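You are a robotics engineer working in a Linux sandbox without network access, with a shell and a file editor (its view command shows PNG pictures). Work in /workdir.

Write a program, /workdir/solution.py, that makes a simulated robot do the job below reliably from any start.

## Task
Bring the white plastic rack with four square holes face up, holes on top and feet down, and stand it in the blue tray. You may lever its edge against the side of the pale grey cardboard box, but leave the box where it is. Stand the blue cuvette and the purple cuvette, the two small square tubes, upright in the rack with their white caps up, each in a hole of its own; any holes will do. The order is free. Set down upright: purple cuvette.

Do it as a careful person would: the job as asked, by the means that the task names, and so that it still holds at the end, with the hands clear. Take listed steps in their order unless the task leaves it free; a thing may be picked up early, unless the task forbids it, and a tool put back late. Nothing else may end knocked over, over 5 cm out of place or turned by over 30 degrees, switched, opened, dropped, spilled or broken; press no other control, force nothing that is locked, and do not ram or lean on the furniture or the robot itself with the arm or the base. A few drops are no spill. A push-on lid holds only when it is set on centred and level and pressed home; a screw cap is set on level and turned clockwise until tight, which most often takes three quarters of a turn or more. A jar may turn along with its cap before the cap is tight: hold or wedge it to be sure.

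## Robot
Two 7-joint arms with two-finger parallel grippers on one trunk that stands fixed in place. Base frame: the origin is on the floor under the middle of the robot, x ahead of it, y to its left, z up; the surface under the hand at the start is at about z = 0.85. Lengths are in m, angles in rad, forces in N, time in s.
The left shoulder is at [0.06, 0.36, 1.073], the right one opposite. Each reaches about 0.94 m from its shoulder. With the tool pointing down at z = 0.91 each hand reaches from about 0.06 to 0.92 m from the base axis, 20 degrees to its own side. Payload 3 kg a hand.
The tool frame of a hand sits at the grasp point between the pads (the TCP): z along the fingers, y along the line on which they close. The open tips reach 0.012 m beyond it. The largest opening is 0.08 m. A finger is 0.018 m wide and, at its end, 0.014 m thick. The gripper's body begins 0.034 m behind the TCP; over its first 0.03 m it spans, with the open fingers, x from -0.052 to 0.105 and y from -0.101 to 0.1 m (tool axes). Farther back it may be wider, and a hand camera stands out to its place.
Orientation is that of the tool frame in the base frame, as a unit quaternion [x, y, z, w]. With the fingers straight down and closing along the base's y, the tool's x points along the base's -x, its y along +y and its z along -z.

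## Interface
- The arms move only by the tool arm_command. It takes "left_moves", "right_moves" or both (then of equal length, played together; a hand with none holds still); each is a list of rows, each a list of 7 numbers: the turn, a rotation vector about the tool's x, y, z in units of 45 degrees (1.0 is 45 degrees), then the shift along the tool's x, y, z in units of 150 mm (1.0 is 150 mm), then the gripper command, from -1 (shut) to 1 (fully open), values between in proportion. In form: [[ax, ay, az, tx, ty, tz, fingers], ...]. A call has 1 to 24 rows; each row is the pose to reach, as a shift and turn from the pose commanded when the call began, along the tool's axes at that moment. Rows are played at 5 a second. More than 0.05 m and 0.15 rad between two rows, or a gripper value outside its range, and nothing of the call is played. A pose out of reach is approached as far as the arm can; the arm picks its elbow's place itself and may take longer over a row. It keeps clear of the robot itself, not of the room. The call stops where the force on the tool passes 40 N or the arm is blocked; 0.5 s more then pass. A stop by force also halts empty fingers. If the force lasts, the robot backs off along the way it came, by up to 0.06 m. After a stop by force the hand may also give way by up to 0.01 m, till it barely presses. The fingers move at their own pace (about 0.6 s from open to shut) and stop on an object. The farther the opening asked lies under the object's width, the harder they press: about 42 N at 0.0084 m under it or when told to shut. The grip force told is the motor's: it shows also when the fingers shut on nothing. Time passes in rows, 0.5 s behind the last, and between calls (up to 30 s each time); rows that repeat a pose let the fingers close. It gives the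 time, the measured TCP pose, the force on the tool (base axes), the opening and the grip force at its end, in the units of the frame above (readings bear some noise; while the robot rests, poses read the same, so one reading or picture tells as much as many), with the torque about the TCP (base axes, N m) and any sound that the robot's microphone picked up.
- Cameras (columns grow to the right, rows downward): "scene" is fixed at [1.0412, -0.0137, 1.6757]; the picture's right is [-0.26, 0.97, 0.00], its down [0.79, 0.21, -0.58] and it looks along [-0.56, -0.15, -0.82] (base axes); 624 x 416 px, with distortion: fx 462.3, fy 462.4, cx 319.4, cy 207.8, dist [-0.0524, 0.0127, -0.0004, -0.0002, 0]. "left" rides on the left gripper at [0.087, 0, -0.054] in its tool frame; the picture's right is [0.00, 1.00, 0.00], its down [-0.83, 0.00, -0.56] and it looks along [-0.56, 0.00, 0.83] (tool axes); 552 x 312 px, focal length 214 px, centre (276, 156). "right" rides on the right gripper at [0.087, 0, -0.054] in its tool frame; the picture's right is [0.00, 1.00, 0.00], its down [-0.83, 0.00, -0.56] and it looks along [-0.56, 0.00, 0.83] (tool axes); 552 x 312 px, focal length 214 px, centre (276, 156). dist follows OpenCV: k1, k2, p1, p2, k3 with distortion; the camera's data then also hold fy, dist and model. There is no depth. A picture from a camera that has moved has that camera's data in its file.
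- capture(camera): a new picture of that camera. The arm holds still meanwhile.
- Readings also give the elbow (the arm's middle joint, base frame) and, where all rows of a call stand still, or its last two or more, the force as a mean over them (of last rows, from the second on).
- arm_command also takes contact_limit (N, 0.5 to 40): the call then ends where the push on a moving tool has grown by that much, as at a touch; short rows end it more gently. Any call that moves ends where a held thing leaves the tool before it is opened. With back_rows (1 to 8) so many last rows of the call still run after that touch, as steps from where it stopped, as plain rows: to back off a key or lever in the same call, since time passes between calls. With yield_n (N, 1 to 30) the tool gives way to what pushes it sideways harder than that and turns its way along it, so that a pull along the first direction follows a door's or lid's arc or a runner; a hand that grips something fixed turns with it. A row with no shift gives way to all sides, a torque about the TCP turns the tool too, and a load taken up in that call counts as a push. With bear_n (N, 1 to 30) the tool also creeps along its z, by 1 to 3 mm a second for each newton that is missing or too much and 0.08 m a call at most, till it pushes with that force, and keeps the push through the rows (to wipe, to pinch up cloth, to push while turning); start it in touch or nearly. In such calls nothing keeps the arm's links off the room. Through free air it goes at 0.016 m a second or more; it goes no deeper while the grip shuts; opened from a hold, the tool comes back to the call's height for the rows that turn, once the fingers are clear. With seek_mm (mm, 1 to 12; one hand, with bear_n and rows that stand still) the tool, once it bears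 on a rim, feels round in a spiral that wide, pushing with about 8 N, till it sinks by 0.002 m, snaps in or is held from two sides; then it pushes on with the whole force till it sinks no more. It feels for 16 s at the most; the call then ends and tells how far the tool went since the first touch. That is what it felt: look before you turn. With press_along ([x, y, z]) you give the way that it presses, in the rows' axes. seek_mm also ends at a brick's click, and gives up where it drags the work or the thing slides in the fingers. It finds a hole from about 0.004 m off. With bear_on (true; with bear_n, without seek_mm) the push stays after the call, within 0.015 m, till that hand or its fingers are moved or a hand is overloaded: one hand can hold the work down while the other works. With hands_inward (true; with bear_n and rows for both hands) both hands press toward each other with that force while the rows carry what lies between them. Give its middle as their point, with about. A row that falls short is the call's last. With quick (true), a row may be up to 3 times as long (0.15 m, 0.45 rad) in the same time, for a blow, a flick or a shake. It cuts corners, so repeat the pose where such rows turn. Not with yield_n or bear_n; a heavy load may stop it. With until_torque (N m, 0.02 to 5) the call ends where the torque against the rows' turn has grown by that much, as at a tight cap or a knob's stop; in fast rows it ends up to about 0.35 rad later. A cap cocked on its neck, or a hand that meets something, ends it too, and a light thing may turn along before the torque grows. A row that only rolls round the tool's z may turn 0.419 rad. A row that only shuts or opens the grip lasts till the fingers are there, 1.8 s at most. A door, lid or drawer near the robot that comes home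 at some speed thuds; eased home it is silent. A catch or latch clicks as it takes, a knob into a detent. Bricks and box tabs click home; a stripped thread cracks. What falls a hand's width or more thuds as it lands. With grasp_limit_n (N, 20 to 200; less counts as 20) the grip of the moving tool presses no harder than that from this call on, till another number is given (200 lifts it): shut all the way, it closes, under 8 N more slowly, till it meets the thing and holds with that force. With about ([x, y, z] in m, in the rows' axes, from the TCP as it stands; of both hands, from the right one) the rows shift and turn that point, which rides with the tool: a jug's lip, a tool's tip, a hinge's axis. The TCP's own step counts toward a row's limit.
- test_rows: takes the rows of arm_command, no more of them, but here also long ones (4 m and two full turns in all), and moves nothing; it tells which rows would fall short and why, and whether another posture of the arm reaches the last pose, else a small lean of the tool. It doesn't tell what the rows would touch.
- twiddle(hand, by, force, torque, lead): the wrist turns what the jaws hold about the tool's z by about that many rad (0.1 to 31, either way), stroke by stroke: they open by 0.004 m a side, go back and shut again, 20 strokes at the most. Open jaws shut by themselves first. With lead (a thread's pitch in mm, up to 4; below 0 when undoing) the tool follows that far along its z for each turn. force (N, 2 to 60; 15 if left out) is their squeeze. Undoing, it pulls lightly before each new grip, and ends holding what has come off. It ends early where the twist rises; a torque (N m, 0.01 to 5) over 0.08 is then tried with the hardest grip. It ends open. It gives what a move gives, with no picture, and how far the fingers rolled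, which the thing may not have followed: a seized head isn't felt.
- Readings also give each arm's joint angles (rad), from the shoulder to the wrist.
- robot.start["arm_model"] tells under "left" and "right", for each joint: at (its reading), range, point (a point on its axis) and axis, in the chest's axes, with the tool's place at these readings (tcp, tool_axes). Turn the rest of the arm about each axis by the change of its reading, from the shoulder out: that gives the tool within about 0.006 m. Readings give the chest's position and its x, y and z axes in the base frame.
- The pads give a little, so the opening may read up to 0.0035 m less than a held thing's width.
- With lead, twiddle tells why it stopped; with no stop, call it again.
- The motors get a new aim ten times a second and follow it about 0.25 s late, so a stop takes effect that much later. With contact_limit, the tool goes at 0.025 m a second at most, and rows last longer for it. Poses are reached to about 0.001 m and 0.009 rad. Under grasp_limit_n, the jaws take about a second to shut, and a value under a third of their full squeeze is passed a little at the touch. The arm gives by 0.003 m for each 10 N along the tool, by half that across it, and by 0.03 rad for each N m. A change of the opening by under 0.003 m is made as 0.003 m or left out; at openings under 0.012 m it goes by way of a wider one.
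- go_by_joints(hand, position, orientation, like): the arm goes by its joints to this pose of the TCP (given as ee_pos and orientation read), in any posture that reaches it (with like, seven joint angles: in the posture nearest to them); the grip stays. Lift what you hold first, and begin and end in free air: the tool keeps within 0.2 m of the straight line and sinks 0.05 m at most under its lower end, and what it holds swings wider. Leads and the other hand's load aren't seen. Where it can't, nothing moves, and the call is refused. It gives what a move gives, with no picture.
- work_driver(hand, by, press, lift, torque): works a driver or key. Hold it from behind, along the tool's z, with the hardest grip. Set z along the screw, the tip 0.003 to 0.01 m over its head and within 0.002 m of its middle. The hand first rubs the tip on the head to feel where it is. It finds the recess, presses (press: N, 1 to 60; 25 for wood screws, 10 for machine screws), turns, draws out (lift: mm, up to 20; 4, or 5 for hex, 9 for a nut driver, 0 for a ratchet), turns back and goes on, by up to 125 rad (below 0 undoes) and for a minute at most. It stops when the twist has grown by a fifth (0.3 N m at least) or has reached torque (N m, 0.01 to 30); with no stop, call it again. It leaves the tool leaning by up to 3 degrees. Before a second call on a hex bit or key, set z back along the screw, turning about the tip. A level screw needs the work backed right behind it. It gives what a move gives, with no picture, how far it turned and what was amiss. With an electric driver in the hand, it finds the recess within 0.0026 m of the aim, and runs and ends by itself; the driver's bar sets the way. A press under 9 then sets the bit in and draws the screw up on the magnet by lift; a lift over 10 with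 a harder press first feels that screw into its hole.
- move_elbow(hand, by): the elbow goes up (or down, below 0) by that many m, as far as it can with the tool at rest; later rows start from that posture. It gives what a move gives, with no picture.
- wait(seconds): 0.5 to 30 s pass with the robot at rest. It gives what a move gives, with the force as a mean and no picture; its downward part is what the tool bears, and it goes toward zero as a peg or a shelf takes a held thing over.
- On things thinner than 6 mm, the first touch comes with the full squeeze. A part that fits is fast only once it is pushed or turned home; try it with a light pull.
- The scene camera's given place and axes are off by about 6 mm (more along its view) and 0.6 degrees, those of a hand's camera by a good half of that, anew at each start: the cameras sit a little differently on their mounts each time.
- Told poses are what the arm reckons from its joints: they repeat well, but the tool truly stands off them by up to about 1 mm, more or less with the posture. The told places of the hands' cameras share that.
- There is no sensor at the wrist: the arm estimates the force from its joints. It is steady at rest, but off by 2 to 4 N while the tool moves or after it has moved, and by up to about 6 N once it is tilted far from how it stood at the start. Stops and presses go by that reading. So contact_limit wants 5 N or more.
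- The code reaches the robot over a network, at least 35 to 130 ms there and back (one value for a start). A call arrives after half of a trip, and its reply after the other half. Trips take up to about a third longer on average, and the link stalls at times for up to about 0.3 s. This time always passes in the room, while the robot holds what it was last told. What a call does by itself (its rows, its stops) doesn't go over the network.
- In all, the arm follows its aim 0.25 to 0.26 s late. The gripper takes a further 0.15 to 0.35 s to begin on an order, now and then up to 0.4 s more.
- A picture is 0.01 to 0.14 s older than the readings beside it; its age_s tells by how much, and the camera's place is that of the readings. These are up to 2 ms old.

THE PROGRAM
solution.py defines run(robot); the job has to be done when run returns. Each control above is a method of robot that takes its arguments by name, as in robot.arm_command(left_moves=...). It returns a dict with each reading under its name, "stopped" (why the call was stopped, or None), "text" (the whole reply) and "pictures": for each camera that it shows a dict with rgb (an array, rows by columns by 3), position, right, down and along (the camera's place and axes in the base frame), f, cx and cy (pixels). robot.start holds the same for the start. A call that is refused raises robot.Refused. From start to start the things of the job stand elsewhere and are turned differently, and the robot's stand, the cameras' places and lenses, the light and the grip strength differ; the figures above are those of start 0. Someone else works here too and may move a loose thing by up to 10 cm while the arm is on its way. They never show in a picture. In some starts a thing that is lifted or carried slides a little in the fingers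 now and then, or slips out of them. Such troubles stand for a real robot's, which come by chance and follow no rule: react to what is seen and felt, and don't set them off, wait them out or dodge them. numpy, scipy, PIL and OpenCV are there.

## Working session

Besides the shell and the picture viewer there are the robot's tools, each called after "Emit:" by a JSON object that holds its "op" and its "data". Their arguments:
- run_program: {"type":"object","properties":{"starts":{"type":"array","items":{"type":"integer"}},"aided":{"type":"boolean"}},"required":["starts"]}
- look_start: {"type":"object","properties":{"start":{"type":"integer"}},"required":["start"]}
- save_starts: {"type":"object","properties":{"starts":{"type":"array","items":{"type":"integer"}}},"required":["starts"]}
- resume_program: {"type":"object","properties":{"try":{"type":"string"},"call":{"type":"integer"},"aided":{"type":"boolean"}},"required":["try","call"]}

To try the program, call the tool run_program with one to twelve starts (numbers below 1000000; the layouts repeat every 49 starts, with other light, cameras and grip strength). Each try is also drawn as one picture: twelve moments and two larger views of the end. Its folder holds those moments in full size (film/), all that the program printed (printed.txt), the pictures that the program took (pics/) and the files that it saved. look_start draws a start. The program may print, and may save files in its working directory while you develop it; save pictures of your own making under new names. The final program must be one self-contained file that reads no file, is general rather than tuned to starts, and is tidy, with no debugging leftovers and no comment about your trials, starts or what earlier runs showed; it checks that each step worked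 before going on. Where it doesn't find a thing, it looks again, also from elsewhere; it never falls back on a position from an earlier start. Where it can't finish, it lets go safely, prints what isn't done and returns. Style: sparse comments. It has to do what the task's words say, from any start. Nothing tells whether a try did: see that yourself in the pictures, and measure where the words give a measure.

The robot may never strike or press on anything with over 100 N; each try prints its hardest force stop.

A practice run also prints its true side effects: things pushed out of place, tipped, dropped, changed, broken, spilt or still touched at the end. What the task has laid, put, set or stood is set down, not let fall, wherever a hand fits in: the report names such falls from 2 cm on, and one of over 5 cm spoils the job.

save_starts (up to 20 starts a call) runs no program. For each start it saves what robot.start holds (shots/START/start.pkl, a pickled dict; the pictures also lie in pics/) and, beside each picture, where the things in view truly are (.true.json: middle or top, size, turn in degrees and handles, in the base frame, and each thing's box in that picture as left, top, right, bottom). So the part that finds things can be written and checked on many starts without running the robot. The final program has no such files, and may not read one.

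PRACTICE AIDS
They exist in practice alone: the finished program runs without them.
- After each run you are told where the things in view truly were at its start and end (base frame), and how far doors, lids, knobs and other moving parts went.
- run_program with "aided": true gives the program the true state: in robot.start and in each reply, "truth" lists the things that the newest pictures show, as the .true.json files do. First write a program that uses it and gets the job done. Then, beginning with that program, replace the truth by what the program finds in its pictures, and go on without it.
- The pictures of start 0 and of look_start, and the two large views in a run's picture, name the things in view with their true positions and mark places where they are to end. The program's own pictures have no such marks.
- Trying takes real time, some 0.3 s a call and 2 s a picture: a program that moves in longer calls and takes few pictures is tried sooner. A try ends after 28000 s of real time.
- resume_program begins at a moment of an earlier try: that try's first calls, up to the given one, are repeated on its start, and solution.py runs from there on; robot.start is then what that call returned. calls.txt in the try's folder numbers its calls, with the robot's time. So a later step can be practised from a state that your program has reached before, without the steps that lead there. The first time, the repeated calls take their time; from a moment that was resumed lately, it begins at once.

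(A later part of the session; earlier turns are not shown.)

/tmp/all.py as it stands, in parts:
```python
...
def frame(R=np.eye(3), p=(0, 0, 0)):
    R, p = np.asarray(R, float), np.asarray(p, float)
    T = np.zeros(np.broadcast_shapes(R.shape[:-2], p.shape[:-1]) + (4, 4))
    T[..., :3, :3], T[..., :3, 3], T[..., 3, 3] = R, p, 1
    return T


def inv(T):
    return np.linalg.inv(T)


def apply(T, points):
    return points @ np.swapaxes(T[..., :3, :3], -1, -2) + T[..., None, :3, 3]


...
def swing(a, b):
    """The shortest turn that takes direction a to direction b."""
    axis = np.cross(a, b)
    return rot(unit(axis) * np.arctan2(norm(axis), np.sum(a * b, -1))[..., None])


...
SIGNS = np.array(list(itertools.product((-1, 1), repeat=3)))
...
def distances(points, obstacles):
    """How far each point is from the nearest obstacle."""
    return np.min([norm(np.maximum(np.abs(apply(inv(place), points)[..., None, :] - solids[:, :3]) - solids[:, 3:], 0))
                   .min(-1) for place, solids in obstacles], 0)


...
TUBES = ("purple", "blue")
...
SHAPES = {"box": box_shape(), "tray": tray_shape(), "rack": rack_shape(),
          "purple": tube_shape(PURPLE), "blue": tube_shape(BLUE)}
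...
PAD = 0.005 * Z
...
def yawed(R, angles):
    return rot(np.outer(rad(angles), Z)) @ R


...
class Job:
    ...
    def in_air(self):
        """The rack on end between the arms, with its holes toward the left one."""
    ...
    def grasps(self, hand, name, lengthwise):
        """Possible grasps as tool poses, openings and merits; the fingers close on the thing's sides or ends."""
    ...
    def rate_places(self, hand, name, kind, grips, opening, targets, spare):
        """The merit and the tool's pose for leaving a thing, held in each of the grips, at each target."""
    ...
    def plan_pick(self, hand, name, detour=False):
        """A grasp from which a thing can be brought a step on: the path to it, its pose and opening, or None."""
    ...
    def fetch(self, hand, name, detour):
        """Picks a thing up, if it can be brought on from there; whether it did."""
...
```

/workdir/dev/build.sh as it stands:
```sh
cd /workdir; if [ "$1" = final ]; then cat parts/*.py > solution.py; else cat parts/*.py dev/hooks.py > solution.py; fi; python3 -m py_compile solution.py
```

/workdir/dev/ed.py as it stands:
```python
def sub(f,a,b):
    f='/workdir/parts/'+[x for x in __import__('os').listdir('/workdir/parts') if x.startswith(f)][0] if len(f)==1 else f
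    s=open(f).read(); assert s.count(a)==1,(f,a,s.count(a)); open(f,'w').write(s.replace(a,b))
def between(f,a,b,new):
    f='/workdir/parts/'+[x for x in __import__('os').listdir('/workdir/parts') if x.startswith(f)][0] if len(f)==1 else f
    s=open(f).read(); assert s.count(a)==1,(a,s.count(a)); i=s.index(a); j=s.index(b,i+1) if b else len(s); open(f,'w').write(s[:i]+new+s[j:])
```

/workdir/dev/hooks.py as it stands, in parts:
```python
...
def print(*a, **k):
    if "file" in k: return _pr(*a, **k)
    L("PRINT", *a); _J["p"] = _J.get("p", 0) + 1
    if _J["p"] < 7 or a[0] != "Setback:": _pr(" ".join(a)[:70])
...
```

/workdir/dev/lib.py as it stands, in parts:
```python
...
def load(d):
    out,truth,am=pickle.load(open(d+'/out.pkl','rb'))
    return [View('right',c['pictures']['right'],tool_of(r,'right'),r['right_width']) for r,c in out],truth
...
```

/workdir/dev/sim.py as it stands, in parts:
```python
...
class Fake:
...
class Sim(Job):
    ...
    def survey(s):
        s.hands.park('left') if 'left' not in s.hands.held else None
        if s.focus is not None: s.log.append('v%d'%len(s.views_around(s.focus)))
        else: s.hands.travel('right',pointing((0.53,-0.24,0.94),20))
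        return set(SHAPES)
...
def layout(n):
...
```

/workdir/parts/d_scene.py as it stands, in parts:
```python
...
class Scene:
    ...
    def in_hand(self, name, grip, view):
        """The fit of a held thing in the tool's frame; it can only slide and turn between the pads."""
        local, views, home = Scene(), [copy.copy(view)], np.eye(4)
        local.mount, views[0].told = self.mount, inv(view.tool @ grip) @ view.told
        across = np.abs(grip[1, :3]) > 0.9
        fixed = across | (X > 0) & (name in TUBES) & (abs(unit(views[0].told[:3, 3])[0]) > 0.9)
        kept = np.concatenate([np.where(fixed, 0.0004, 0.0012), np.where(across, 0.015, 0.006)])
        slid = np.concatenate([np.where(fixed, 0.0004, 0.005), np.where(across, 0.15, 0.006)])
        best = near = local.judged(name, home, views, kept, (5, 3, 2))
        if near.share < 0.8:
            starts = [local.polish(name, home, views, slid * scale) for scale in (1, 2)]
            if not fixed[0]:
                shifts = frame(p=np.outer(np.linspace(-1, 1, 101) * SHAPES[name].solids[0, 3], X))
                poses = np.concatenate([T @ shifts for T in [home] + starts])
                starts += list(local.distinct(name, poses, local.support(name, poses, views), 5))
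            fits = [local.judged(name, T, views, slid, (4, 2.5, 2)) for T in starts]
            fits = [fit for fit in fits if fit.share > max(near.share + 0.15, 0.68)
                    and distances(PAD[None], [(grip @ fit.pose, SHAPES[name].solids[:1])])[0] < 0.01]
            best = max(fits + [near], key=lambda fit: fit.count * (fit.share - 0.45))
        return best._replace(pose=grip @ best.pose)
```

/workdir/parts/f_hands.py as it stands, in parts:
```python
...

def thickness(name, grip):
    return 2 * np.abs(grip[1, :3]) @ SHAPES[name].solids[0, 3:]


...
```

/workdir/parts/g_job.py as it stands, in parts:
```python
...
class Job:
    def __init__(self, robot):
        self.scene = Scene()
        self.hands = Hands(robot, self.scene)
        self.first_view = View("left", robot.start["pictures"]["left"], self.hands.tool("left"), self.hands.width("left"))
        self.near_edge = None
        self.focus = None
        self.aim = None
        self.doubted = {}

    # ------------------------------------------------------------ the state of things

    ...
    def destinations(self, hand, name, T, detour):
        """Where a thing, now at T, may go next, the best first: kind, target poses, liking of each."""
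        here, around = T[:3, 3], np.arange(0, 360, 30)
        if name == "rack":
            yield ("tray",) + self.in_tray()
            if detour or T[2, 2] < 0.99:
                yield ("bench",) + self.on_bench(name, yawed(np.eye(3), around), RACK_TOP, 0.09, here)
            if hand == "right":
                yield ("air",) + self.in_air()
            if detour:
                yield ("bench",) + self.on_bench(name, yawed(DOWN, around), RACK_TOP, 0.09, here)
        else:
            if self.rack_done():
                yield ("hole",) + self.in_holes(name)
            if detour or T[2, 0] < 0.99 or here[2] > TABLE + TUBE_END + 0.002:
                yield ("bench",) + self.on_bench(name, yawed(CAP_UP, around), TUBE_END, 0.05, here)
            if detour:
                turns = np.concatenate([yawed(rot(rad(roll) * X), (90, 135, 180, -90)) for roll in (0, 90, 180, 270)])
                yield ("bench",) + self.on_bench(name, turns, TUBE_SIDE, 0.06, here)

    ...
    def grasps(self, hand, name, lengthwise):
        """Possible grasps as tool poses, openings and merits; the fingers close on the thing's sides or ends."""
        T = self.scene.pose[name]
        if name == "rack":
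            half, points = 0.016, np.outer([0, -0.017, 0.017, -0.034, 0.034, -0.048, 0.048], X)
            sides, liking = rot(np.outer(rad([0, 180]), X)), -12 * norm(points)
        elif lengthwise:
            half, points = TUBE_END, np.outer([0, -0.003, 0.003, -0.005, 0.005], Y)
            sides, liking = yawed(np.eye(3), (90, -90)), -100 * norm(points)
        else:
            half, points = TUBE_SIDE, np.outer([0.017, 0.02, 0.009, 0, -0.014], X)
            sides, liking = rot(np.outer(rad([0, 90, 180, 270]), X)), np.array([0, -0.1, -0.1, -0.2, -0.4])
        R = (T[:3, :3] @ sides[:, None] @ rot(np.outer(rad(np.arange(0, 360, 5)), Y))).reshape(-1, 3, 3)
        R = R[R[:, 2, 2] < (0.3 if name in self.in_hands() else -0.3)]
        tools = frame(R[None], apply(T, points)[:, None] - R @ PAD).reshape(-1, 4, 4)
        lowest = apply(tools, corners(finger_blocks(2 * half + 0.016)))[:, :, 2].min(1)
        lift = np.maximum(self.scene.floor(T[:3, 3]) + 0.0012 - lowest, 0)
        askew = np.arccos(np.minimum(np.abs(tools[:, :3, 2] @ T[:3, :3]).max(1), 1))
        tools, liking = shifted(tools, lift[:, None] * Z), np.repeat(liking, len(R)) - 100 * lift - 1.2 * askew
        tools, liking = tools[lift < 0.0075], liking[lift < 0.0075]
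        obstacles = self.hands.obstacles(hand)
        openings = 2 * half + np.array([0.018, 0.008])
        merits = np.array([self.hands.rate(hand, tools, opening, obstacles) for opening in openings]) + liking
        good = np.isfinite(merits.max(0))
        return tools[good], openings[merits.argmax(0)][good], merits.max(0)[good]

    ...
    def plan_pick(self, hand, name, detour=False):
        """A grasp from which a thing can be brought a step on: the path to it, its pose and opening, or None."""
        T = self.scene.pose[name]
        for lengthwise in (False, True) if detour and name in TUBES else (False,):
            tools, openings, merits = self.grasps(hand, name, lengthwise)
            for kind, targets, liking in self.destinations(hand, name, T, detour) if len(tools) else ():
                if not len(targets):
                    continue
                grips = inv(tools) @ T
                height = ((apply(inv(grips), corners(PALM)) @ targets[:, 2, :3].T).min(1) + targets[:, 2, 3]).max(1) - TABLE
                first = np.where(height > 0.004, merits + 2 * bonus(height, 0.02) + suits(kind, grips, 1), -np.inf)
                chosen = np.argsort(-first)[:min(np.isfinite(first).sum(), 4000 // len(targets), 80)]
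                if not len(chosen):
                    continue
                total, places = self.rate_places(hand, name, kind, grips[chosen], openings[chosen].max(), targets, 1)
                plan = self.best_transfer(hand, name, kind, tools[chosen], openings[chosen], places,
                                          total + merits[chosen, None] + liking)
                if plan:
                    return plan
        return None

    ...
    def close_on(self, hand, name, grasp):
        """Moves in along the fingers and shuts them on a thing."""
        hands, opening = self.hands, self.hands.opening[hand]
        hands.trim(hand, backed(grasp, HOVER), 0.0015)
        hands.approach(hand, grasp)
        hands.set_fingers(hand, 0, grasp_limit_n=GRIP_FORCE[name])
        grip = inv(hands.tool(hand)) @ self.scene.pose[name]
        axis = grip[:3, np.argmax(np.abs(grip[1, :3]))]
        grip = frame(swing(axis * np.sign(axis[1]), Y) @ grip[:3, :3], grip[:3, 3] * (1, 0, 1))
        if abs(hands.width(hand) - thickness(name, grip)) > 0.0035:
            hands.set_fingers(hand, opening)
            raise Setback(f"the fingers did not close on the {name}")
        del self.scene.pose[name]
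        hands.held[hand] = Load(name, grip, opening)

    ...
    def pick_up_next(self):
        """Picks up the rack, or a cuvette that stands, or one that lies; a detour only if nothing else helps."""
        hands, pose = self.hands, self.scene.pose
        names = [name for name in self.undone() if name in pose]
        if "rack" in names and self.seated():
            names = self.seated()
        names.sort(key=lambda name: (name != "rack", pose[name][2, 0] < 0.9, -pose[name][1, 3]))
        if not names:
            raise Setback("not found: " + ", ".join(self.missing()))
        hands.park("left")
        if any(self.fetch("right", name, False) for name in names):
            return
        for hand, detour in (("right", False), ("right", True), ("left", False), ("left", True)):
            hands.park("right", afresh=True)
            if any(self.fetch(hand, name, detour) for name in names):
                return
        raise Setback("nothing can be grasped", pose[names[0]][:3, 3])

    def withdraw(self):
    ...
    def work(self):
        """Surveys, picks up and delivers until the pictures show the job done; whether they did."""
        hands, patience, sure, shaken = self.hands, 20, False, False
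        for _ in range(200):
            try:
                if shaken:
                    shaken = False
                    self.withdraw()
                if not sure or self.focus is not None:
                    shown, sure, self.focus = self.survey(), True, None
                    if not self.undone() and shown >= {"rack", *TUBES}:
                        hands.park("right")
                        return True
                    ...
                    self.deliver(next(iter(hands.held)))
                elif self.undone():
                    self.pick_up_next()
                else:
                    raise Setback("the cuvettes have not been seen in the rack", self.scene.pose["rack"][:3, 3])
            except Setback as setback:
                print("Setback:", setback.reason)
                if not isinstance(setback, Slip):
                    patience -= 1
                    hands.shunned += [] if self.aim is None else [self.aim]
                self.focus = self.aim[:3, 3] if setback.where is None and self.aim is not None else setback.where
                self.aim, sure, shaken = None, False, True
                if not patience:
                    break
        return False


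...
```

```bash
cd /workdir; export OMP_NUM_THREADS=1; python3 - <<'E'
import json
for n in (7,9,11,13,21,23,26,37,38,41):
    j=json.load(open(f'/workdir/shots/{n}/pics/000_scene.true.json'))
    print(n,[(t['name'][:9],t.get('centre',t.get('top')),t.get('yaw'),t.get('tilt'),t.get('foot_top_z')) for t in j['things'] if t['name'][:7] in('cuvette','coupon ','blue cu','purple ')])
E
python3 dev/sim.py 21; python3 dev/sim.py 9 | head -4
```

```text
7 [('cuvette r', [0.713, -0.318, 0.86], 158.0, 180, [0.85, 0.87]), ('coupon tr', [0.609, -0.069, 0.854], 90.0, None, None), ('blue cuve', [0.51, -0.124, 0.856], -180.0, 89, [0.849, 0.863]), ('purple cu', [0.53, -0.244, 0.856], -180.0, 89, [0.849, 0.863])]
9 [('cuvette r', [0.648, -0.25, 0.923], 180.0, 65, [0.85, 0.996]), ('coupon tr', [0.457, -0.044, 0.854], 169.0, None, None), ('blue cuve', [0.46, -0.174, 0.856], -180.0, 89, [0.849, 0.863]), ('purple cu', [0.48, -0.294, 0.856], -180.0, 89, [0.849, 0.863])]
11 [('cuvette r', [0.677, -0.318, 0.86], 135.0, 180, [0.85, 0.87]), ('coupon tr', [0.617, -0.067, 0.854], -85.0, None, None), ('blue cuve', [0.51, -0.124, 0.856], -180.0, 89, [0.849, 0.863]), ('purple cu', [0.53, -0.244, 0.856], -180.0, 89, [0.849, 0.863])]
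13 [('cuvette r', [0.649, -0.275, 0.929], 128.0, 63, [0.85, 1.009]), ('coupon tr', [0.557, -0.11, 0.854], -87.0, None, None), ('blue cuve', [0.46, -0.174, 0.856], 180.0, 89, [0.849, 0.863]), ('purple cu', [0.48, -0.294, 0.856], 180.0, 89, [0.849, 0.863])]
21 [('cuvette r', [0.698, -0.2, 0.923], 180.0, 65, [0.85, 0.996]), ('coupon tr', [0.615, -0.025, 0.854], 84.0, None, None), ('blue cuve', [0.51, -0.124, 0.856], -180.0, 89, [0.849, 0.863]), ('purple cu', [0.53, -0.244, 0.856], -180.0, 89, [0.849, 0.863])]
23 [('cuvette r', [0.631, -0.18, 0.937], -166.0, 78, [0.854, 1.021]), ('coupon tr', [0.576, -0.114, 0.854], -88.0, None, None), ('blue cuve', [0.46, -0.124, 0.856], 180.0, 89, [0.849, 0.863]), ('purple cu', [0.48, -0.244, 0.856], 180.0, 89, [0.849, 0.863])]
26 [('cuvette r', [0.64, -0.071, 0.864], -80.0, 180, [0.854, 0.874]), ('coupon tr', [0.633, -0.107, 0.854], 84.0, None, None), ('blue cuve', [0.51, -0.124, 0.856], 180.0, 89, [0.849, 0.863]), ('purple cu', [0.53, -0.244, 0.856], 180.0, 89, [0.849, 0.863])]
37 [('cuvette r', [0.694, -0.241, 0.86], 179.0, 0, [0.85, 0.87]), ('coupon tr', [0.687, -0.081, 0.854], 86.0, None, None), ('blue cuve', [0.56, -0.124, 0.856], -180.0, 89, [0.849, 0.863]), ('purple cu', [0.58, -0.244, 0.856], -180.0, 89, [0.849, 0.863])]
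38 [('cuvette r', [0.724, -0.312, 0.86], 127.0, 180, [0.85, 0.87]), ('coupon tr', [0.668, -0.06, 0.854], 80.0, None, None), ('blue cuve', [0.56, -0.124, 0.856], 180.0, 89, [0.849, 0.863]), ('purple cu', [0.58, -0.244, 0.856], 180.0, 89, [0.849, 0.863])]
41 [('cuvette r', [0.674, -0.302, 0.86], 140.0, 180, [0.85, 0.87]), ('coupon tr', [0.624, -0.055, 0.854], 77.0, None, None), ('blue cuve', [0.51, -0.124, 0.856], -180.0, 89, [0.849, 0.863]), ('purple cu', [0.53, -0.244, 0.856], -180.0, 89, [0.849, 0.863])]
grasp right rack (694 -200 926|x -0.64 0.00 -0.77 z 0.77 0.00 -0.64) grip (0 0 5|x 0.97 0.00 0.26 z 0.26 0.00 -0.97)
place tray (615 -25 864|x -0.10 -0.99 0.00 z 0.00 0.00 1.00) tool (615 -24 904|x -0.10 -0.96 0.26 z -0.03 -0.26 -0.97) top 1.0312141152947079
grasp right purple (530 -223 865|x 0.00 0.97 -0.26 z 0.00 -0.26 -0.97) grip (-18 -0 14|x 0.97 0.00 -0.26 z -0.26 0.00 -0.97)
place bench (540 -250 876|x 0.00 0.00 1.00 z -0.00 -1.00 0.00) tool (540 -259 932|x -0.00 0.26 0.97 z -0.00 0.97 -0.26) top 1.0023496419245277
grasp right purple (540 -250 890|x 1.00 -0.00 -0.00 z -0.00 -0.00 -1.00) grip (0 0 14|x -0.00 0.00 -1.00 z 0.00 1.00 -0.00)
place hole (613 -42 883|x -0.00 -0.00 1.00 z -0.10 -0.99 -0.00) tool (613 -42 957|x 0.99 -0.10 0.00 z 0.00 0.00 -1.00) top 0.9570000000000003
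grasp right blue (510 -138 863|x -0.00 -1.00 -0.00 z 0.00 0.00 -1.00) grip (-14 0 7|x -1.00 0.00 0.00 z -0.00 0.00 -1.00)
place bench (540 -250 856|x 0.00 1.00 0.00 z 0.00 0.00 1.00) tool (540 -264 898|x 0.00 -1.00 -0.00 z -0.00 0.00 -1.00) top 0.9282000000000069
grasp right blue (540 -229 865|x 0.00 0.97 -0.26 z 0.00 -0.26 -0.97) grip (-18 0 14|x 0.97 0.00 -0.26 z -0.26 0.00 -0.97)
place bench (540 -250 876|x 0.00 0.00 1.00 z -0.00 -1.00 0.00) tool (540 -259 932|x -0.00 0.26 0.97 z -0.00 0.97 -0.26) top 1.0023549021982687
grasp right blue (540 -250 890|x 1.00 -0.00 -0.00 z -0.00 -0.00 -1.00) grip (0 0 14|x -0.00 0.00 -1.00 z 0.00 1.00 -0.00)
place hole (620 26 883|x -0.00 -0.00 1.00 z -0.99 0.10 0.00) tool (620 26 957|x -0.10 -0.99 -0.00 z 0.00 0.00 -1.00) top 0.9870000000000005
21 True r:rack >tray r:purple >bench r:purple >hole v3 r:blue >benchF r:blue >bench r:blue >hole v3 4s
grasp right rack (652 -250 942|x -0.71 0.00 -0.71 z 0.71 0.00 -0.71) grip (16 0 11|x 0.94 -0.00 0.34 z 0.34 0.00 -0.94)
place tray (457 -44 864|x 0.98 -0.19 0.00 z 0.00 0.00 1.00) tool (439 -40 904|x 0.92 -0.18 0.34 z 0.34 -0.07 -0.94) top 0.9769427410075022
grasp right blue (460 -153 865|x 0.00 0.97 -0.26 z 0.00 -0.26 -0.97) grip (-18 0 14|x 0.97 0.00 -0.26 z -0.26 0.00 -0.97)
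place bench (550 -220 876|x 0.00 0.00 1.00 z -0.00 -1.00 0.00) tool (550 -229 932|x 0.00 0.26 0.97 z 0.00 0.97 -0.26) top 1.052305246207844
```

```bash
cd /workdir; python3 - <<'E'
import cv2,numpy as np
ims=[]
for n in (13,38,21,23,7,26):
    a=cv2.imread(f'shots/{n}/pics/000_scene.png')[170:400,120:440]; a=cv2.resize(a,None,fx=1.5,fy=1.5,interpolation=cv2.INTER_CUBIC); cv2.putText(a,str(n),(3,14),0,0.6,(0,255,255),2); ims.append(a)
cv2.imwrite('/tmp/m.png',np.vstack([np.hstack(ims[:3]),np.hstack(ims[3:])]))
E
```

```text
(no output)
```

View /tmp/m.png

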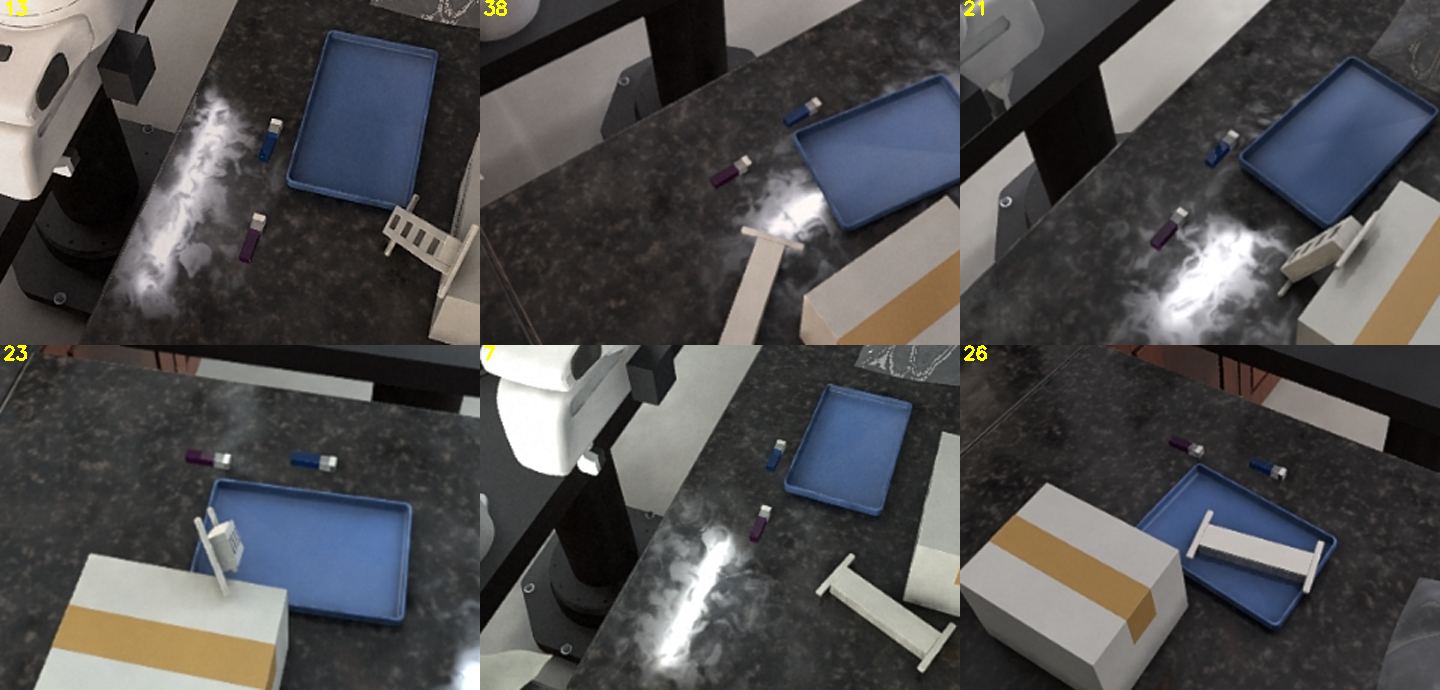

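```bash
cd /workdir; export OMP_NUM_THREADS=1; cat > /tmp/d.py <<'E'
import sys; sys.argv=['x']
src=open('/workdir/dev/sim.py').read().split("if __name__")[0]; exec(src)
def setup(n,poses=None):
    poses=poses or layout(n)
    r=Fake(n); j=r.job=Sim(r); r.want={}; j.log=[]; j.verbose=True; j.hands.now=r.now; j.scene.pose.update(poses)
    j.near_edge=float(np.clip(poses['box'][0,3]-0.26,0.44,0.6)); j.hands.left_bound=max(0.08,poses['tray'][1,3]+0.135); j.survey(); return j
for n in (38,7,11,41,26,13):
    j=setup(n)
    t,o,m=j.grasps('right','rack',False); print(n,'grasps',len(t),'air',len(j.in_air()[0]))
    tg,lk=j.in_air()
    if len(t) and len(tg):
        g=inv(t)@j.scene.pose['rack']
        tot,pl=j.rate_places('right','rack','air',g,0.05,tg,1); print('  pairs',np.isfinite(tot).sum(), j.plan_pick('right','rack') is not None)
E
python3 /tmp/d.py
```

```text
38 grasps 0 air 16
7 grasps 12 air 22
  pairs 206 True
11 grasps 7 air 22
  pairs 119 True
41 grasps 19 air 22
  pairs 331 True
26 grasps 51 air 22
  pairs 1102 True
13 grasps 0 air 34
```

```bash
cd /workdir; export OMP_NUM_THREADS=1; cat > /tmp/e.py <<'E'
exec(open('dev/ed.py').read())
sub('f','''def thickness(name, grip):
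    return 2 * np.abs(grip[1, :3]) @ SHAPES[name].solids[0, 3:]
''','''def gripped(name, grip):
    """The block of a thing that lies between the pads."""
    return min(SHAPES[name].solids, key=lambda solid: distances(PAD[None], [(grip, solid[None])])[0])


def thickness(name, grip):
    return 2 * np.abs(grip[1, :3]) @ gripped(name, grip)[3:]
''')
sub('d','SHAPES[name].solids[:1])])[0] < 0.01]','SHAPES[name].solids)])[0] < 0.01]')
sub('g','''        grip = frame(swing(axis * np.sign(axis[1]), Y) @ grip[:3, :3], grip[:3, 3] * (1, 0, 1))
''','''        R, middle = swing(axis * np.sign(axis[1]), Y) @ grip[:3, :3], gripped(name, grip)[:3]
        grip = frame(R, apply(grip, middle[None])[0] * (1, 0, 1) - R @ middle)
''')
sub('g','''        if name == "rack":
            half, points = 0.016,''','''        if name == "rack" and lengthwise:
            half, points = 0.00375, SIGNS[::2] * (0.072, 0.029, 0.00765)
            sides, liking = yawed(np.eye(3), (90, -90)), np.zeros(len(points))
        elif name == "rack":
            half, points = 0.016,''')
sub('g','''the fingers close on the thing's sides or ends."""''','''the fingers close on the sides of a thing,
        or lengthwise: on a cuvette's ends or on a foot of the rack."""''')
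sub('g','if detour and name in TUBES else (False,):','if detour or name == "rack" else (False,):')
sub('g','''            if any(self.fetch(hand, name, detour) for name in names):
                return
''','''            if any(self.fetch(hand, name, detour) for name in names):
                self.patience -= detour
                return
''')
sub('g','''        self.doubted = {}
''','''        self.doubted = {}
        self.patience = 20
''')
sub('g','''        hands, patience, sure, shaken = self.hands, 20, False, False
        for _ in range(200):
''','''        hands, sure, shaken = self.hands, False, False
        for _ in range(200):
            if self.patience <= 0:
                break
''')
sub('g','''                    patience -= 1
''','''                    self.patience -= 1
''')
sub('g','''                if not patience:
                    break
''','')
E
python3 /tmp/e.py; python3 dev/sim.py 38; sh dev/build.sh
```

```text
grasp right rack (658 -272 873|x -0.80 -0.60 -0.00 z 0.00 0.00 -1.00) grip (-29 -72 13|x 0.00 1.00 0.00 z 0.00 0.00 1.00)
place air (550 -280 1020|x 0.00 0.00 1.00 z -0.34 0.94 0.00) tool (527 -302 1092|x -0.94 -0.34 0.00 z -0.34 0.94 0.00) top 1.09205
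grasp left rack (548 -276 1056|x -0.14 0.40 -0.91 z 0.31 -0.85 -0.42) grip (31 0 19|x -0.91 -0.00 -0.42 z 0.42 0.00 -0.91)
place tray (653 -57 864|x -0.17 -0.98 0.00 z 0.00 0.00 1.00) tool (647 -93 904|x 0.16 0.89 0.42 z 0.07 0.42 -0.91) top 1.0561130912331647
grasp right purple (580 -223 865|x 0.00 0.97 -0.26 z 0.00 -0.26 -0.97) grip (-18 -0 14|x 0.97 0.00 -0.26 z -0.26 0.00 -0.97)
place bench (590 -250 876|x 0.00 0.00 1.00 z -0.00 -1.00 0.00) tool (590 -259 932|x 0.00 0.26 0.97 z 0.00 0.97 -0.26) top 0.9622940952255119
grasp right purple (590 -250 890|x -1.00 0.00 -0.00 z 0.00 -0.00 -1.00) grip (0 0 14|x -0.00 0.00 -1.00 z -0.00 -1.00 0.00)
place hole (650 -74 883|x -0.00 -0.00 1.00 z -0.17 -0.98 -0.00) tool (650 -74 957|x -0.98 0.17 -0.00 z 0.00 0.00 -1.00) top 0.9570000000000003
grasp right blue (560 -108 865|x -0.00 -0.98 -0.17 z 0.00 0.17 -0.98) grip (17 0 5|x -0.98 0.00 0.17 z -0.17 0.00 -0.98)
place bench (590 -280 856|x 0.00 1.00 0.00 z 0.00 0.00 1.00) tool (590 -264 900|x 0.00 -0.98 -0.17 z -0.00 0.17 -0.98) top 0.9295805266351487
grasp right blue (590 -259 865|x 0.00 0.97 -0.26 z 0.00 -0.26 -0.97) grip (-18 0 14|x 0.97 0.00 -0.26 z -0.26 0.00 -0.97)
place bench (590 -280 876|x 0.00 0.00 1.00 z -0.00 -1.00 0.00) tool (590 -289 932|x 0.00 0.26 0.97 z 0.00 0.97 -0.26) top 0.9622940952255123
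grasp right blue (590 -280 890|x -1.00 0.00 -0.00 z 0.00 -0.00 -1.00) grip (0 0 14|x -0.00 0.00 -1.00 z -0.00 -1.00 0.00)
place hole (662 -7 883|x -0.00 -0.00 1.00 z 0.98 -0.17 -0.00) tool (662 -7 957|x -0.17 -0.98 -0.00 z 0.00 0.00 -1.00) top 0.9870000000000156
38 True r:rackL >air l:rack >tray r:purple >bench r:purple >hole v3 r:blue >benchF r:blue >bench r:blue >hole v3 5s
```

Emit:
{"op": "run_program", "data": {"starts": [7,38,13,6], "aided": true}}

```text
start 7: the program ran to its end; ended at 344 s after 260 calls; force stops 0; side effects: none; picture: runs/009_start7/film.png
truly, at the start (base frame, m): cuvette rack middle [0.713, -0.318, 0.86], turned 158.0 degrees; coupon tray top [0.609, -0.069, 0.854], turned 90.0 degrees; blue cuvette middle [0.51, -0.124, 0.856], turned -180.0 degrees; purple cuvette middle [0.53, -0.244, 0.856], turned -180.0 degrees; prism spectrometer telescope middle [0.731, 0.29, 1.041], turned to 0.0 degrees (shut 0.0, open 70.0); blue specimen tray middle [0.609, -0.069, 0.858], turned 90.0 degrees
truly, at the end (base frame, m): cuvette rack middle [0.609, -0.041, 0.864], turned -91.0 degrees; coupon tray top [0.609, -0.069, 0.854], turned 90.0 degrees; blue cuvette middle [0.607, -0.092, 0.883], turned 179.0 degrees; purple cuvette middle [0.608, -0.024, 0.883], turned 90.0 degrees
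truly, parts that move: prism spectrometer telescope turns from 0 (shut) to 70 (open) degrees: 0 at the start, 0 to 0 on the way, 0 at the end
Setback: the rack has left the fingers
Setback: the left hand cannot take the rack
Done: the rack stands in the tray with both cuvettes in it.

start 38: the program ran to its end; ended at 433 s after 518 calls; force stops 0; side effects: cuvette rack was dropped, not set down; cuvette rack was let fall 9 cm into its place; picture: runs/009_start38/film.png
truly, at the start (base frame, m): cuvette rack middle [0.724, -0.312, 0.86], turned 127.0 degrees; coupon tray top [0.668, -0.06, 0.854], turned 80.0 degrees; blue cuvette middle [0.56, -0.124, 0.856], turned 180.0 degrees; purple cuvette middle [0.58, -0.244, 0.856], turned 180.0 degrees; prism spectrometer telescope middle [0.781, 0.29, 1.041], turned to 0.0 degrees (shut 0.0, open 70.0); blue specimen tray middle [0.668, -0.06, 0.858], turned 80.0 degrees; spectrometer cover middle [0.906, 0.297, 0.997], its own corners [[1.105, 0.551, 0.906], [0.716, 0.385, 0.854], [0.617, 0.114, 0.85], [1.2, 0.215, 0.85]], 42% lying open; box of spare lamps middle [0.851, -0.2, 0.91], turned -90.0 degrees
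truly, at the end (base frame, m): 
truly, parts that move: prism spectrometer telescope turns from 0 (shut) to 70 (open) degrees: 0 at the start, 0 to 0 on the way, 0 at the end
Setback: the rack is not seen where it was
Setback: the left hand cannot take the rack
Setback: the left hand cannot take the rack
Setback: the left hand cannot take the rack
Setback: the left hand cannot take the rack
Setback: the left hand cannot take the rack
Not done: rack, purple, blue

start 13: the program ran to its end; ended at 199 s after 148 calls; force stops 0; side effects: none; picture: runs/009_start13/film.png
truly, at the start (base frame, m): cuvette rack middle [0.649, -0.275, 0.929], turned 128.0 degrees; coupon tray top [0.557, -0.11, 0.854], turned -87.0 degrees; blue cuvette middle [0.46, -0.174, 0.856], turned 180.0 degrees; purple cuvette middle [0.48, -0.294, 0.856], turned 180.0 degrees; prism spectrometer telescope middle [0.681, 0.24, 1.041], turned to 0.0 degrees (shut 0.0, open 70.0); blue specimen tray middle [0.557, -0.11, 0.858], turned -87.0 degrees; spectrometer cover middle [0.806, 0.247, 0.997], its own corners [[1.005, 0.501, 0.906], [0.616, 0.335, 0.854], [0.517, 0.064, 0.85], [1.1, 0.165, 0.85]], 42% lying open; box of spare lamps middle [0.751, -0.25, 0.91], turned -90.0 degrees
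truly, at the end (base frame, m): cuvette rack middle [0.557, -0.109, 0.864], turned -87.0 degrees; coupon tray top [0.557, -0.109, 0.854], turned -87.0 degrees; blue cuvette middle [0.557, -0.092, 0.883], turned 3.0 degrees; purple cuvette middle [0.56, -0.16, 0.883], turned 3.0 degrees
truly, parts that move: prism spectrometer telescope turns from 0 (shut) to 70 (open) degrees: 0 at the start, 0 to 0 on the way, 0 at the end
Done: the rack stands in the tray with both cuvettes in it.

start 6: the program ran to its end; ended at 266 s after 195 calls; force stops 0; side effects: none; picture: runs/009_start6/film.png
truly, at the start (base frame, m): cuvette rack middle [0.698, -0.2, 0.923], turned 180.0 degrees; coupon tray top [0.729, 0.003, 0.854], turned 165.0 degrees; blue cuvette middle [0.51, -0.124, 0.856], turned -180.0 degrees; purple cuvette middle [0.53, -0.244, 0.856], turned -180.0 degrees
truly, at the end (base frame, m): cuvette rack middle [0.712, -0.008, 0.864], turned -14.0 degrees; coupon tray top [0.729, 0.003, 0.854], turned 165.0 degrees; blue cuvette middle [0.696, -0.003, 0.883], turned 76.0 degrees; purple cuvette middle [0.663, 0.005, 0.883], turned 165.0 degrees
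truly, parts that move: prism spectrometer telescope turns from 0 (shut) to 70 (open) degrees: 0 at the start, 0 to 0 on the way, 0 at the end; corner counter second cupboard door turns from 0 (shut) to 105 (open) degrees: 0 at the start, 0 to 0 on the way, 0 at the end
Setback: the blue does not come down on its place
Done: the rack stands in the tray with both cuvettes in it.
```

```bash
cd /workdir; grep -v refit runs/009_start7/log.txt | cut -c1-210 | head -75
```

```text
  17.0 c016 seek box 4v (799.8 -199.3 909.5|x 0.00 1.00 0.00 z -0.00 -0.00 1.00) q0.77/321 ERR[-1.2  0.7 -0.5] tilt0 
  17.0 c016 seek tray 4v (607.9 -69.8 857.8|x -0.00 -1.00 0.00 z -0.00 0.00 1.00) q0.95/408 ERR[-1.1 -0.8 -0.2] tilt0 
  17.0 c016 seek rack 4v (712.9 -318.4 859.9|x 0.93 -0.37 -0.00 z -0.00 0.00 -1.00) q0.95/294 ERR[-0.1 -0.4 -0.1] tilt180 [2.4s]
  17.0 c016 seek purple 4v (529.3 -243.9 856.4|x -0.01 1.00 0.00 z 0.00 -0.00 1.00) q0.93/240 ERR[-0.7  0.1  0.4] tilt89 
  17.0 c016 seek blue 4v (509.6 -124.5 856.4|x -0.01 1.00 0.00 z -0.00 -0.00 1.00) q0.94/240 ERR[-0.4 -0.5  0.4] tilt89 
  17.0 c016 identify 4v missing [] box:0.94/323 tray:0.96/408 rack:0.95/293 ERR[-0.1 -0.6 -0.2] tilt180 purple:0.93/240 ERR[-0.8  0.1  0.2] tilt89 blue:0.93/240 ERR[-0.3 -0.5  0.4] tilt89 undone ['rack', 'purpl
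  28.1 c022 calibrate [-0.2  0.3  0.8  1.6  0.5  0.5] [ 0.2 -0.9 -5.2  0.8 -1.1 -0.8] 
  28.1 c023 plan_pick right rack at (712.9 -318.8 859.8|x 0.93 -0.37 -0.00 z -0.00 0.01 -1.00) tool (666.3 -300.4 866.0|x 0.84 -0.34 0.42 z 0.39 -0.15 -0.91) grip (42.9 0.0 26.6|x 0.91 0.00 0.42 z -0.42 -0.00 0
  33.8 c026    arm_command right {'contact_limit': 9} z0.8659 w0.0500 0.2 [0.7, 0.9, 0.2] []
  38.1 c029    arm_command right {'grasp_limit_n': 40} z0.8666 w0.0319 33.7 [1.0, 0.1, -2.0] []
  41.5 c031 in_hand rack (42.4 0.4 27.4|x 0.91 0.00 0.42 z -0.42 -0.00 0.91) d[-0.3  0.4  0.3] r[ 0. -0.  0.] q0.89/34 ERR[ 0.4 -0.2 -0.7] tilt180 
  41.5 c032 plan_place right air (560.7 -280.0 1020.0|x 0.00 0.00 -1.00 z -0.34 0.94 0.00) tool (563.4 -286.5 1070.0|x 0.14 -0.40 -0.91 z -0.31 0.85 -0.42) top 1.070 
  48.2 c035 in_hand rack (62.0 0.4 37.2|x 0.92 -0.00 0.40 z -0.40 0.00 0.92) d[19.7  0.   9.8] r[-0.   1.1 -0. ] q0.86/33 ERR[ -0.9   0.9 -22.3] tilt90 
  48.2 c038 plan_pick left rack at (560.1 -279.1 999.7|x 0.01 -0.02 -1.00 z -0.34 0.94 -0.02) tool (558.0 -273.6 1033.6|x 0.01 -0.02 -1.00 z 0.34 -0.94 0.02) grip (34.0 -0.0 5.0|x 1.00 -0.00 -0.00 z 0.00 0.00 -
  54.7 c039 PRINT Setback: the rack has left the fingers
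  56.2 c041    arm_command right {} z1.0876 w0.0500 0.1 [-0.5, 1.0, -2.2] ['heard: thud']
  74.0 c053 seek tray 3v (608.2 -83.4 857.8|x -0.00 -1.00 -0.00 z 0.00 -0.00 1.00) q0.79/223 ERR[ -0.8 -14.4  -0.2] tilt0 
  74.0 c053 seek rack 3v (411.7 -239.8 859.6|x 0.95 -0.30 0.00 z 0.00 -0.00 -1.00) q0.91/220 ERR[-0.3  0.2 -0.4] tilt180 [1.8s]
  74.0 c053 identify 3v missing [] box:0.97/116 tray:0.79/223 purple:0.93/180 ERR[-0.3 -0.4  0.4] tilt89 blue:0.95/180 ERR[-0.2 -0.7  0.4] tilt89 rack:0.91/220 ERR[-0.3  0.2 -0.4] tilt180 undone ['rack', 'purpl
  74.0 c054 plan_pick right rack at (411.7 -239.8 859.6|x 0.95 -0.30 0.00 z 0.00 -0.00 -1.00) tool (412.5 -240.1 864.6|x 0.94 -0.30 -0.17 z -0.16 0.05 -0.99) grip (0.0 -0.0 5.1|x 0.98 0.00 -0.17 z 0.17 0.00 0.9
  79.7 c058    arm_command right {'contact_limit': 9} z0.8640 w0.0500 0.1 [0.5, 0.7, 0.7] []
  82.7 c059    arm_command right {'grasp_limit_n': 40} z0.8641 w0.0319 33.6 [1.2, 1.4, 0.0] []
  86.0 c061 in_hand rack (-0.7 0.5 5.1|x 0.99 -0.00 -0.17 z 0.17 -0.00 0.99) d[-0.9  0.5  0.4] r[ 0.1 -0.5 -0.1] q0.78/56 ERR[-1.5  0.4 -1.1] tilt180 
  86.0 c062 plan_place right air (560.7 -280.0 1020.0|x 0.00 0.00 -1.00 z -0.34 0.94 0.00) tool (562.9 -284.5 1018.4|x -0.06 0.16 -0.99 z -0.34 0.93 0.17) top 1.018 
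  92.6 c065 in_hand rack (10.8 -1.6 -12.8|x 0.92 -0.02 -0.40 z 0.40 0.00 0.92) d[ 11.5  -2.1 -18. ] r[-0.4 13.6 -1. ] q0.70/41 ERR[  6.6 -13.5 -12.9] tilt90 
  92.6 c079 plan_pick left rack at (567.6 -294.5 1006.1|x 0.09 -0.22 -0.97 z -0.33 0.91 -0.24) NONE [1.5s]
  92.6 c079 PRINT Setback: the left hand cannot take the rack
 100.5 c082 in_hand rack (10.8 -1.6 -12.8|x 0.92 -0.02 -0.40 z 0.40 0.00 0.92) d[0. 0. 0.] r[0. 0. 0.] q0.00/0 ERR[-9.3 -4.8 16.8] tilt170 
 103.7 c085 in_hand rack (-41.2 -1.3 5.2|x 0.93 -0.02 -0.37 z 0.37 -0.00 0.93) d[-52.    0.2  18.1] r[ 0.4 -1.8  0. ] q0.90/69 ERR[11.6 40.  -1.6] tilt170 
 106.9 c088 in_hand rack (-41.4 -1.3 4.9|x 0.93 -0.02 -0.37 z 0.37 -0.00 0.93) d[-0.1  0.  -0.3] r[-0.1 -0.1  0. ] q0.90/69 ERR[-29.2  31.   -1. ] tilt170 
 106.9 c088 seek tray 3v (607.9 -68.6 858.0|x 0.00 1.00 -0.00 z 0.00 0.00 1.00) q0.70/67 ERR[-1.1  0.4 -0. ] tilt0 
 106.9 c088 seek purple 3v none 
 106.9 c088 identify 3v missing ['purple'] box:0.90/67 tray:0.67/68 blue:0.92/60 ERR[-0.7 -0.9  0.4] tilt89 undone ['rack', 'purple', 'blue'] 
 106.9 c089   test: right hand would fall short: row 19, 20, 21, 22, 23, 24 (row 19: joint 2, 7 at its end (1 is at the shoulder); short by 0.001 m and 0.873 rad; another posture o
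 106.9 c089 way_to NONE (502.7 -269.5 1020.3|x 0.02 0.37 0.93 z -0.00 0.93 -0.37) q[-1.2  0.4  1.3  2.2 -0.5  0.9 -2. ] 
 106.9 c090 plan_place right air (500.7 -280.0 1070.0|x 0.00 0.00 -1.00 z 0.00 1.00 0.00) tool (498.6 -269.5 1029.7|x -0.02 0.37 -0.93 z 0.00 0.93 0.37) top 1.030 
 112.6 c092 in_hand rack (-41.3 -1.3 5.0|x 0.93 -0.02 -0.37 z 0.37 -0.00 0.93) d[ 0.1 -0.   0.1] r[-0.1  0.1  0. ] q0.90/69 ERR[  1.3 -14.4  39.4] tilt78 
 112.6 c093 plan_pick left rack at (500.3 -280.4 1070.4|x -0.00 0.00 -1.00 z -0.00 1.00 0.00) tool (500.3 -275.4 1070.9|x 0.00 -0.09 1.00 z 0.00 -1.00 -0.09) grip (0.0 -0.0 5.0|x -1.00 -0.00 0.09 z -0.09 0.00 -
 119.1 c096 in_hand rack (-41.4 -1.3 4.9|x 0.93 -0.02 -0.37 z 0.37 -0.00 0.93) d[-0.   0.  -0.1] r[-0. -0.  0.] q0.90/69 ERR[  1.5 -14.4  39.1] tilt79 
 119.1 c097    arm_command left {'contact_limit': 9} z1.0709 w0.0500 0.0 [-1.6, -0.8, 2.2] []
 121.9 c098    arm_command left {'grasp_limit_n': 40} z1.0711 w0.0321 33.7 [-4.3, -0.9, 2.3] []
 132.1 c103 in_hand rack (-0.1 -0.1 4.8|x -1.00 0.00 0.09 z -0.09 0.00 -1.00) d[ 0.1 -0.1  0.2] r[-0.   0.2 -0.1] q0.11/92 ERR[  0.2 -14.6  40. ] tilt79 
 132.1 c104 plan_place left tray (607.8 -84.0 864.0|x 0.00 1.00 -0.00 z 0.00 0.00 1.00) tool (607.8 -84.7 903.6|x -0.00 -1.00 -0.09 z 0.00 0.09 -1.00) top 1.065 
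 136.2 c106 in_hand rack (-0.5 -0.3 5.4|x -0.99 0.00 0.11 z -0.11 -0.00 -0.99) d[-0.2 -0.3  0.8] r[-0.   1.1 -0.1] q0.14/96 ERR[  0.5 -39.8 -14.4] tilt11 
 136.2 c107    arm_command left {'contact_limit': 9} z0.8750 w0.0321 34.2 [0.3, -1.0, 0.0] []
 140.1 c110 in_hand rack (-0.2 -0.5 5.5|x -1.00 0.00 0.10 z -0.10 -0.00 -1.00) d[ 0.1 -0.5  0.9] r[-0.   0.4 -0. ] q0.12/92 ERR[  0.9 -40.3 -15.9] tilt12 
 140.1 c111    arm_command left {'contact_limit': 6} z0.8684 w0.0319 34.4 [-0.3, -0.9, 0.2] ["stopped in row 11 (left hand): the force on the tool changed by as much as was asked; the commanded pose now lies on
 143.2 c111 lower 1.6 
 152.8 c118   test: right hand would fall short: row 15, 16, 17, 18, 19, 20, 21, 22, 23, 24 (row 15: joint 3, 7 at its end (1 is at the shoulder); short by 0.008 m and 1.431 rad; a
 152.8 c118 plan_pick right blue at (509.3 -124.9 856.4|x 0.00 1.00 0.00 z -0.00 -0.00 1.00) NONE 
 152.8 c119    go_by_joints right {} z1.2201 w0.0500 0.1 [-0.2, -0.4, -1.7] []
 158.4 c120 plan_pick right blue at (509.3 -124.9 856.4|x 0.00 1.00 0.00 z -0.00 -0.00 1.00) tool (509.4 -103.6 865.1|x 0.00 0.97 -0.26 z -0.00 -0.26 -0.97) grip (-18.3 0.0 13.9|x 0.97 0.00 -0.26 z -0.26 0.00 -
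 163.2 c122 seek rack 1v (454.5 -515.3 865.2|x 0.11 0.98 0.13 z -0.28 0.16 -0.95) q0.62/86 ERR[-154.5 -474.3    1.2] tilt0 
 166.7 c125    arm_command right {'contact_limit': 9} z0.8646 w0.0211 0.0 [0.8, -0.2, 0.3] []
 169.6 c126    arm_command right {'grasp_limit_n': 28} z0.8654 w0.0123 24.4 [1.0, -0.4, -0.6] []
 173.2 c128 in_hand blue (-17.7 -0.0 14.1|x 0.97 0.00 -0.26 z -0.26 -0.00 -0.97) d[-0.1 -0.  -0. ] r[-0.   0.3  0. ] q0.71/16 ERR[-0.2 -0.3 -0.4] tilt89 
 173.2 c129 plan_place right bench (540.7 -280.0 876.0|x 0.00 0.00 1.00 z -0.00 -1.00 0.00) tool (540.7 -289.0 931.8|x -0.00 0.26 0.97 z -0.00 0.97 -0.26) top 0.962 
 178.2 c131 in_hand blue (-17.8 -0.0 13.9|x 0.97 0.00 -0.26 z -0.26 -0.00 -0.97) d[-0.1 -0.  -0.2] r[ 0.  -0.2 -0. ] q0.81/13 ERR[-0.7 -0.1 -0.9] tilt1 
 178.2 c132    arm_command right {'contact_limit': 9} z0.9119 w0.0123 24.6 [-0.6, 0.9, 0.4] []
 181.4 c135 in_hand blue (-17.8 -0.0 14.0|x 0.97 0.00 -0.26 z -0.26 -0.00 -0.97) d[-0.   0.   0.1] r[-0. -0.  0.] q0.82/14 ERR[-0.1  0.3 -0. ] tilt0 
 181.4 c136    arm_command right {'contact_limit': 6} z0.8965 w0.0123 24.8 [-1.1, 1.0, 1.1] ["stopped in row 15 (right hand): the force on the tool changed by as much as was asked; the commanded pose now lies o
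 185.1 c136 lower -0.3 
 188.4 c140 plan_pick right blue at (539.4 -280.5 876.1|x -0.00 0.00 1.00 z 0.02 -1.00 0.00) tool (539.4 -280.5 890.1|x -1.00 -0.02 -0.00 z 0.00 -0.00 -1.00) grip (0.0 0.0 14.0|x -0.00 0.00 -1.00 z -0.00 -1.00 
 194.2 c144    arm_command right {'contact_limit': 9} z0.8902 w0.0314 0.2 [0.6, 0.1, 0.8] []
 198.7 c147    arm_command right {'grasp_limit_n': 28} z0.8900 w0.0129 23.5 [1.0, -0.3, -1.2] []
 202.5 c149 in_hand blue (-0.3 -0.1 13.7|x -0.01 0.00 -1.00 z -0.00 -1.00 -0.00) d[-0.4 -0.1 -0.2] r[ 0.   0.4 -0. ] q0.81/27 ERR[-0.3  0.1 -0.1] tilt1 
 202.5 c150 plan_place right hole (607.9 -125.7 882.0|x 0.03 0.00 1.00 z -0.01 -1.00 0.00) tool (607.9 -125.6 955.7|x -1.00 0.01 0.02 z -0.02 -0.00 -1.00) top 0.956 
 205.4 c152 in_hand blue (-2.3 -0.1 15.8|x -0.04 -0.00 -1.00 z 0.00 -1.00 0.00) d[-2.   0.   2.1] r[-0.  2.  0.] q0.81/27 ERR[ 1.6  0.  -1.3] tilt1 
 205.4 c153 plan_place right hole (608.7 -125.9 879.7|x -0.03 -0.02 1.00 z -0.00 -1.00 -0.02) tool (605.2 -126.1 955.3|x -1.00 0.01 -0.08 z 0.08 0.02 -1.00) top 0.955 
 206.5 c155 in_hand blue (-2.5 -0.2 15.8|x -0.04 0.00 -1.00 z -0.00 -1.00 -0.00) d[-0.1 -0.2 -0. ] r[ 0. -0. -0.] q0.76/28 ERR[ 2.4  0.2 -1.8] tilt4 
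 206.5 c156    arm_command right {'contact_limit': 9} z0.9178 w0.0129 23.9 [0.4, -0.2, 0.8] []
 208.9 c157 in_hand blue (-2.5 0.1 16.0|x -0.04 -0.00 -1.00 z 0.00 -1.00 0.00) d[-0.   0.4  0.3] r[-0.1 -0.2  0. ] q0.88/27 ERR[ 2.  -0.1 -2. ] tilt4 
 208.9 c157 seek tray 1v (606.1 -69.0 857.9|x -0.00 -1.00 0.00 z -0.00 0.00 1.00) q0.89/76 ERR[-2.9 -0.  -0.1] tilt0 
 208.9 c158    arm_command right {'contact_limit': 9} z0.9201 w0.0129 24.0 [0.0, -0.4, -1.2] []
 211.5 c161 in_hand blue (-2.4 0.0 15.7|x -0.04 -0.00 -1.00 z 0.00 -1.00 0.00) d[ 0.1 -0.1 -0.4] r[-0.  -0.3 -0. ] q0.88/26 ERR[ 1.5 -0.3 -1.9] tilt3 
```

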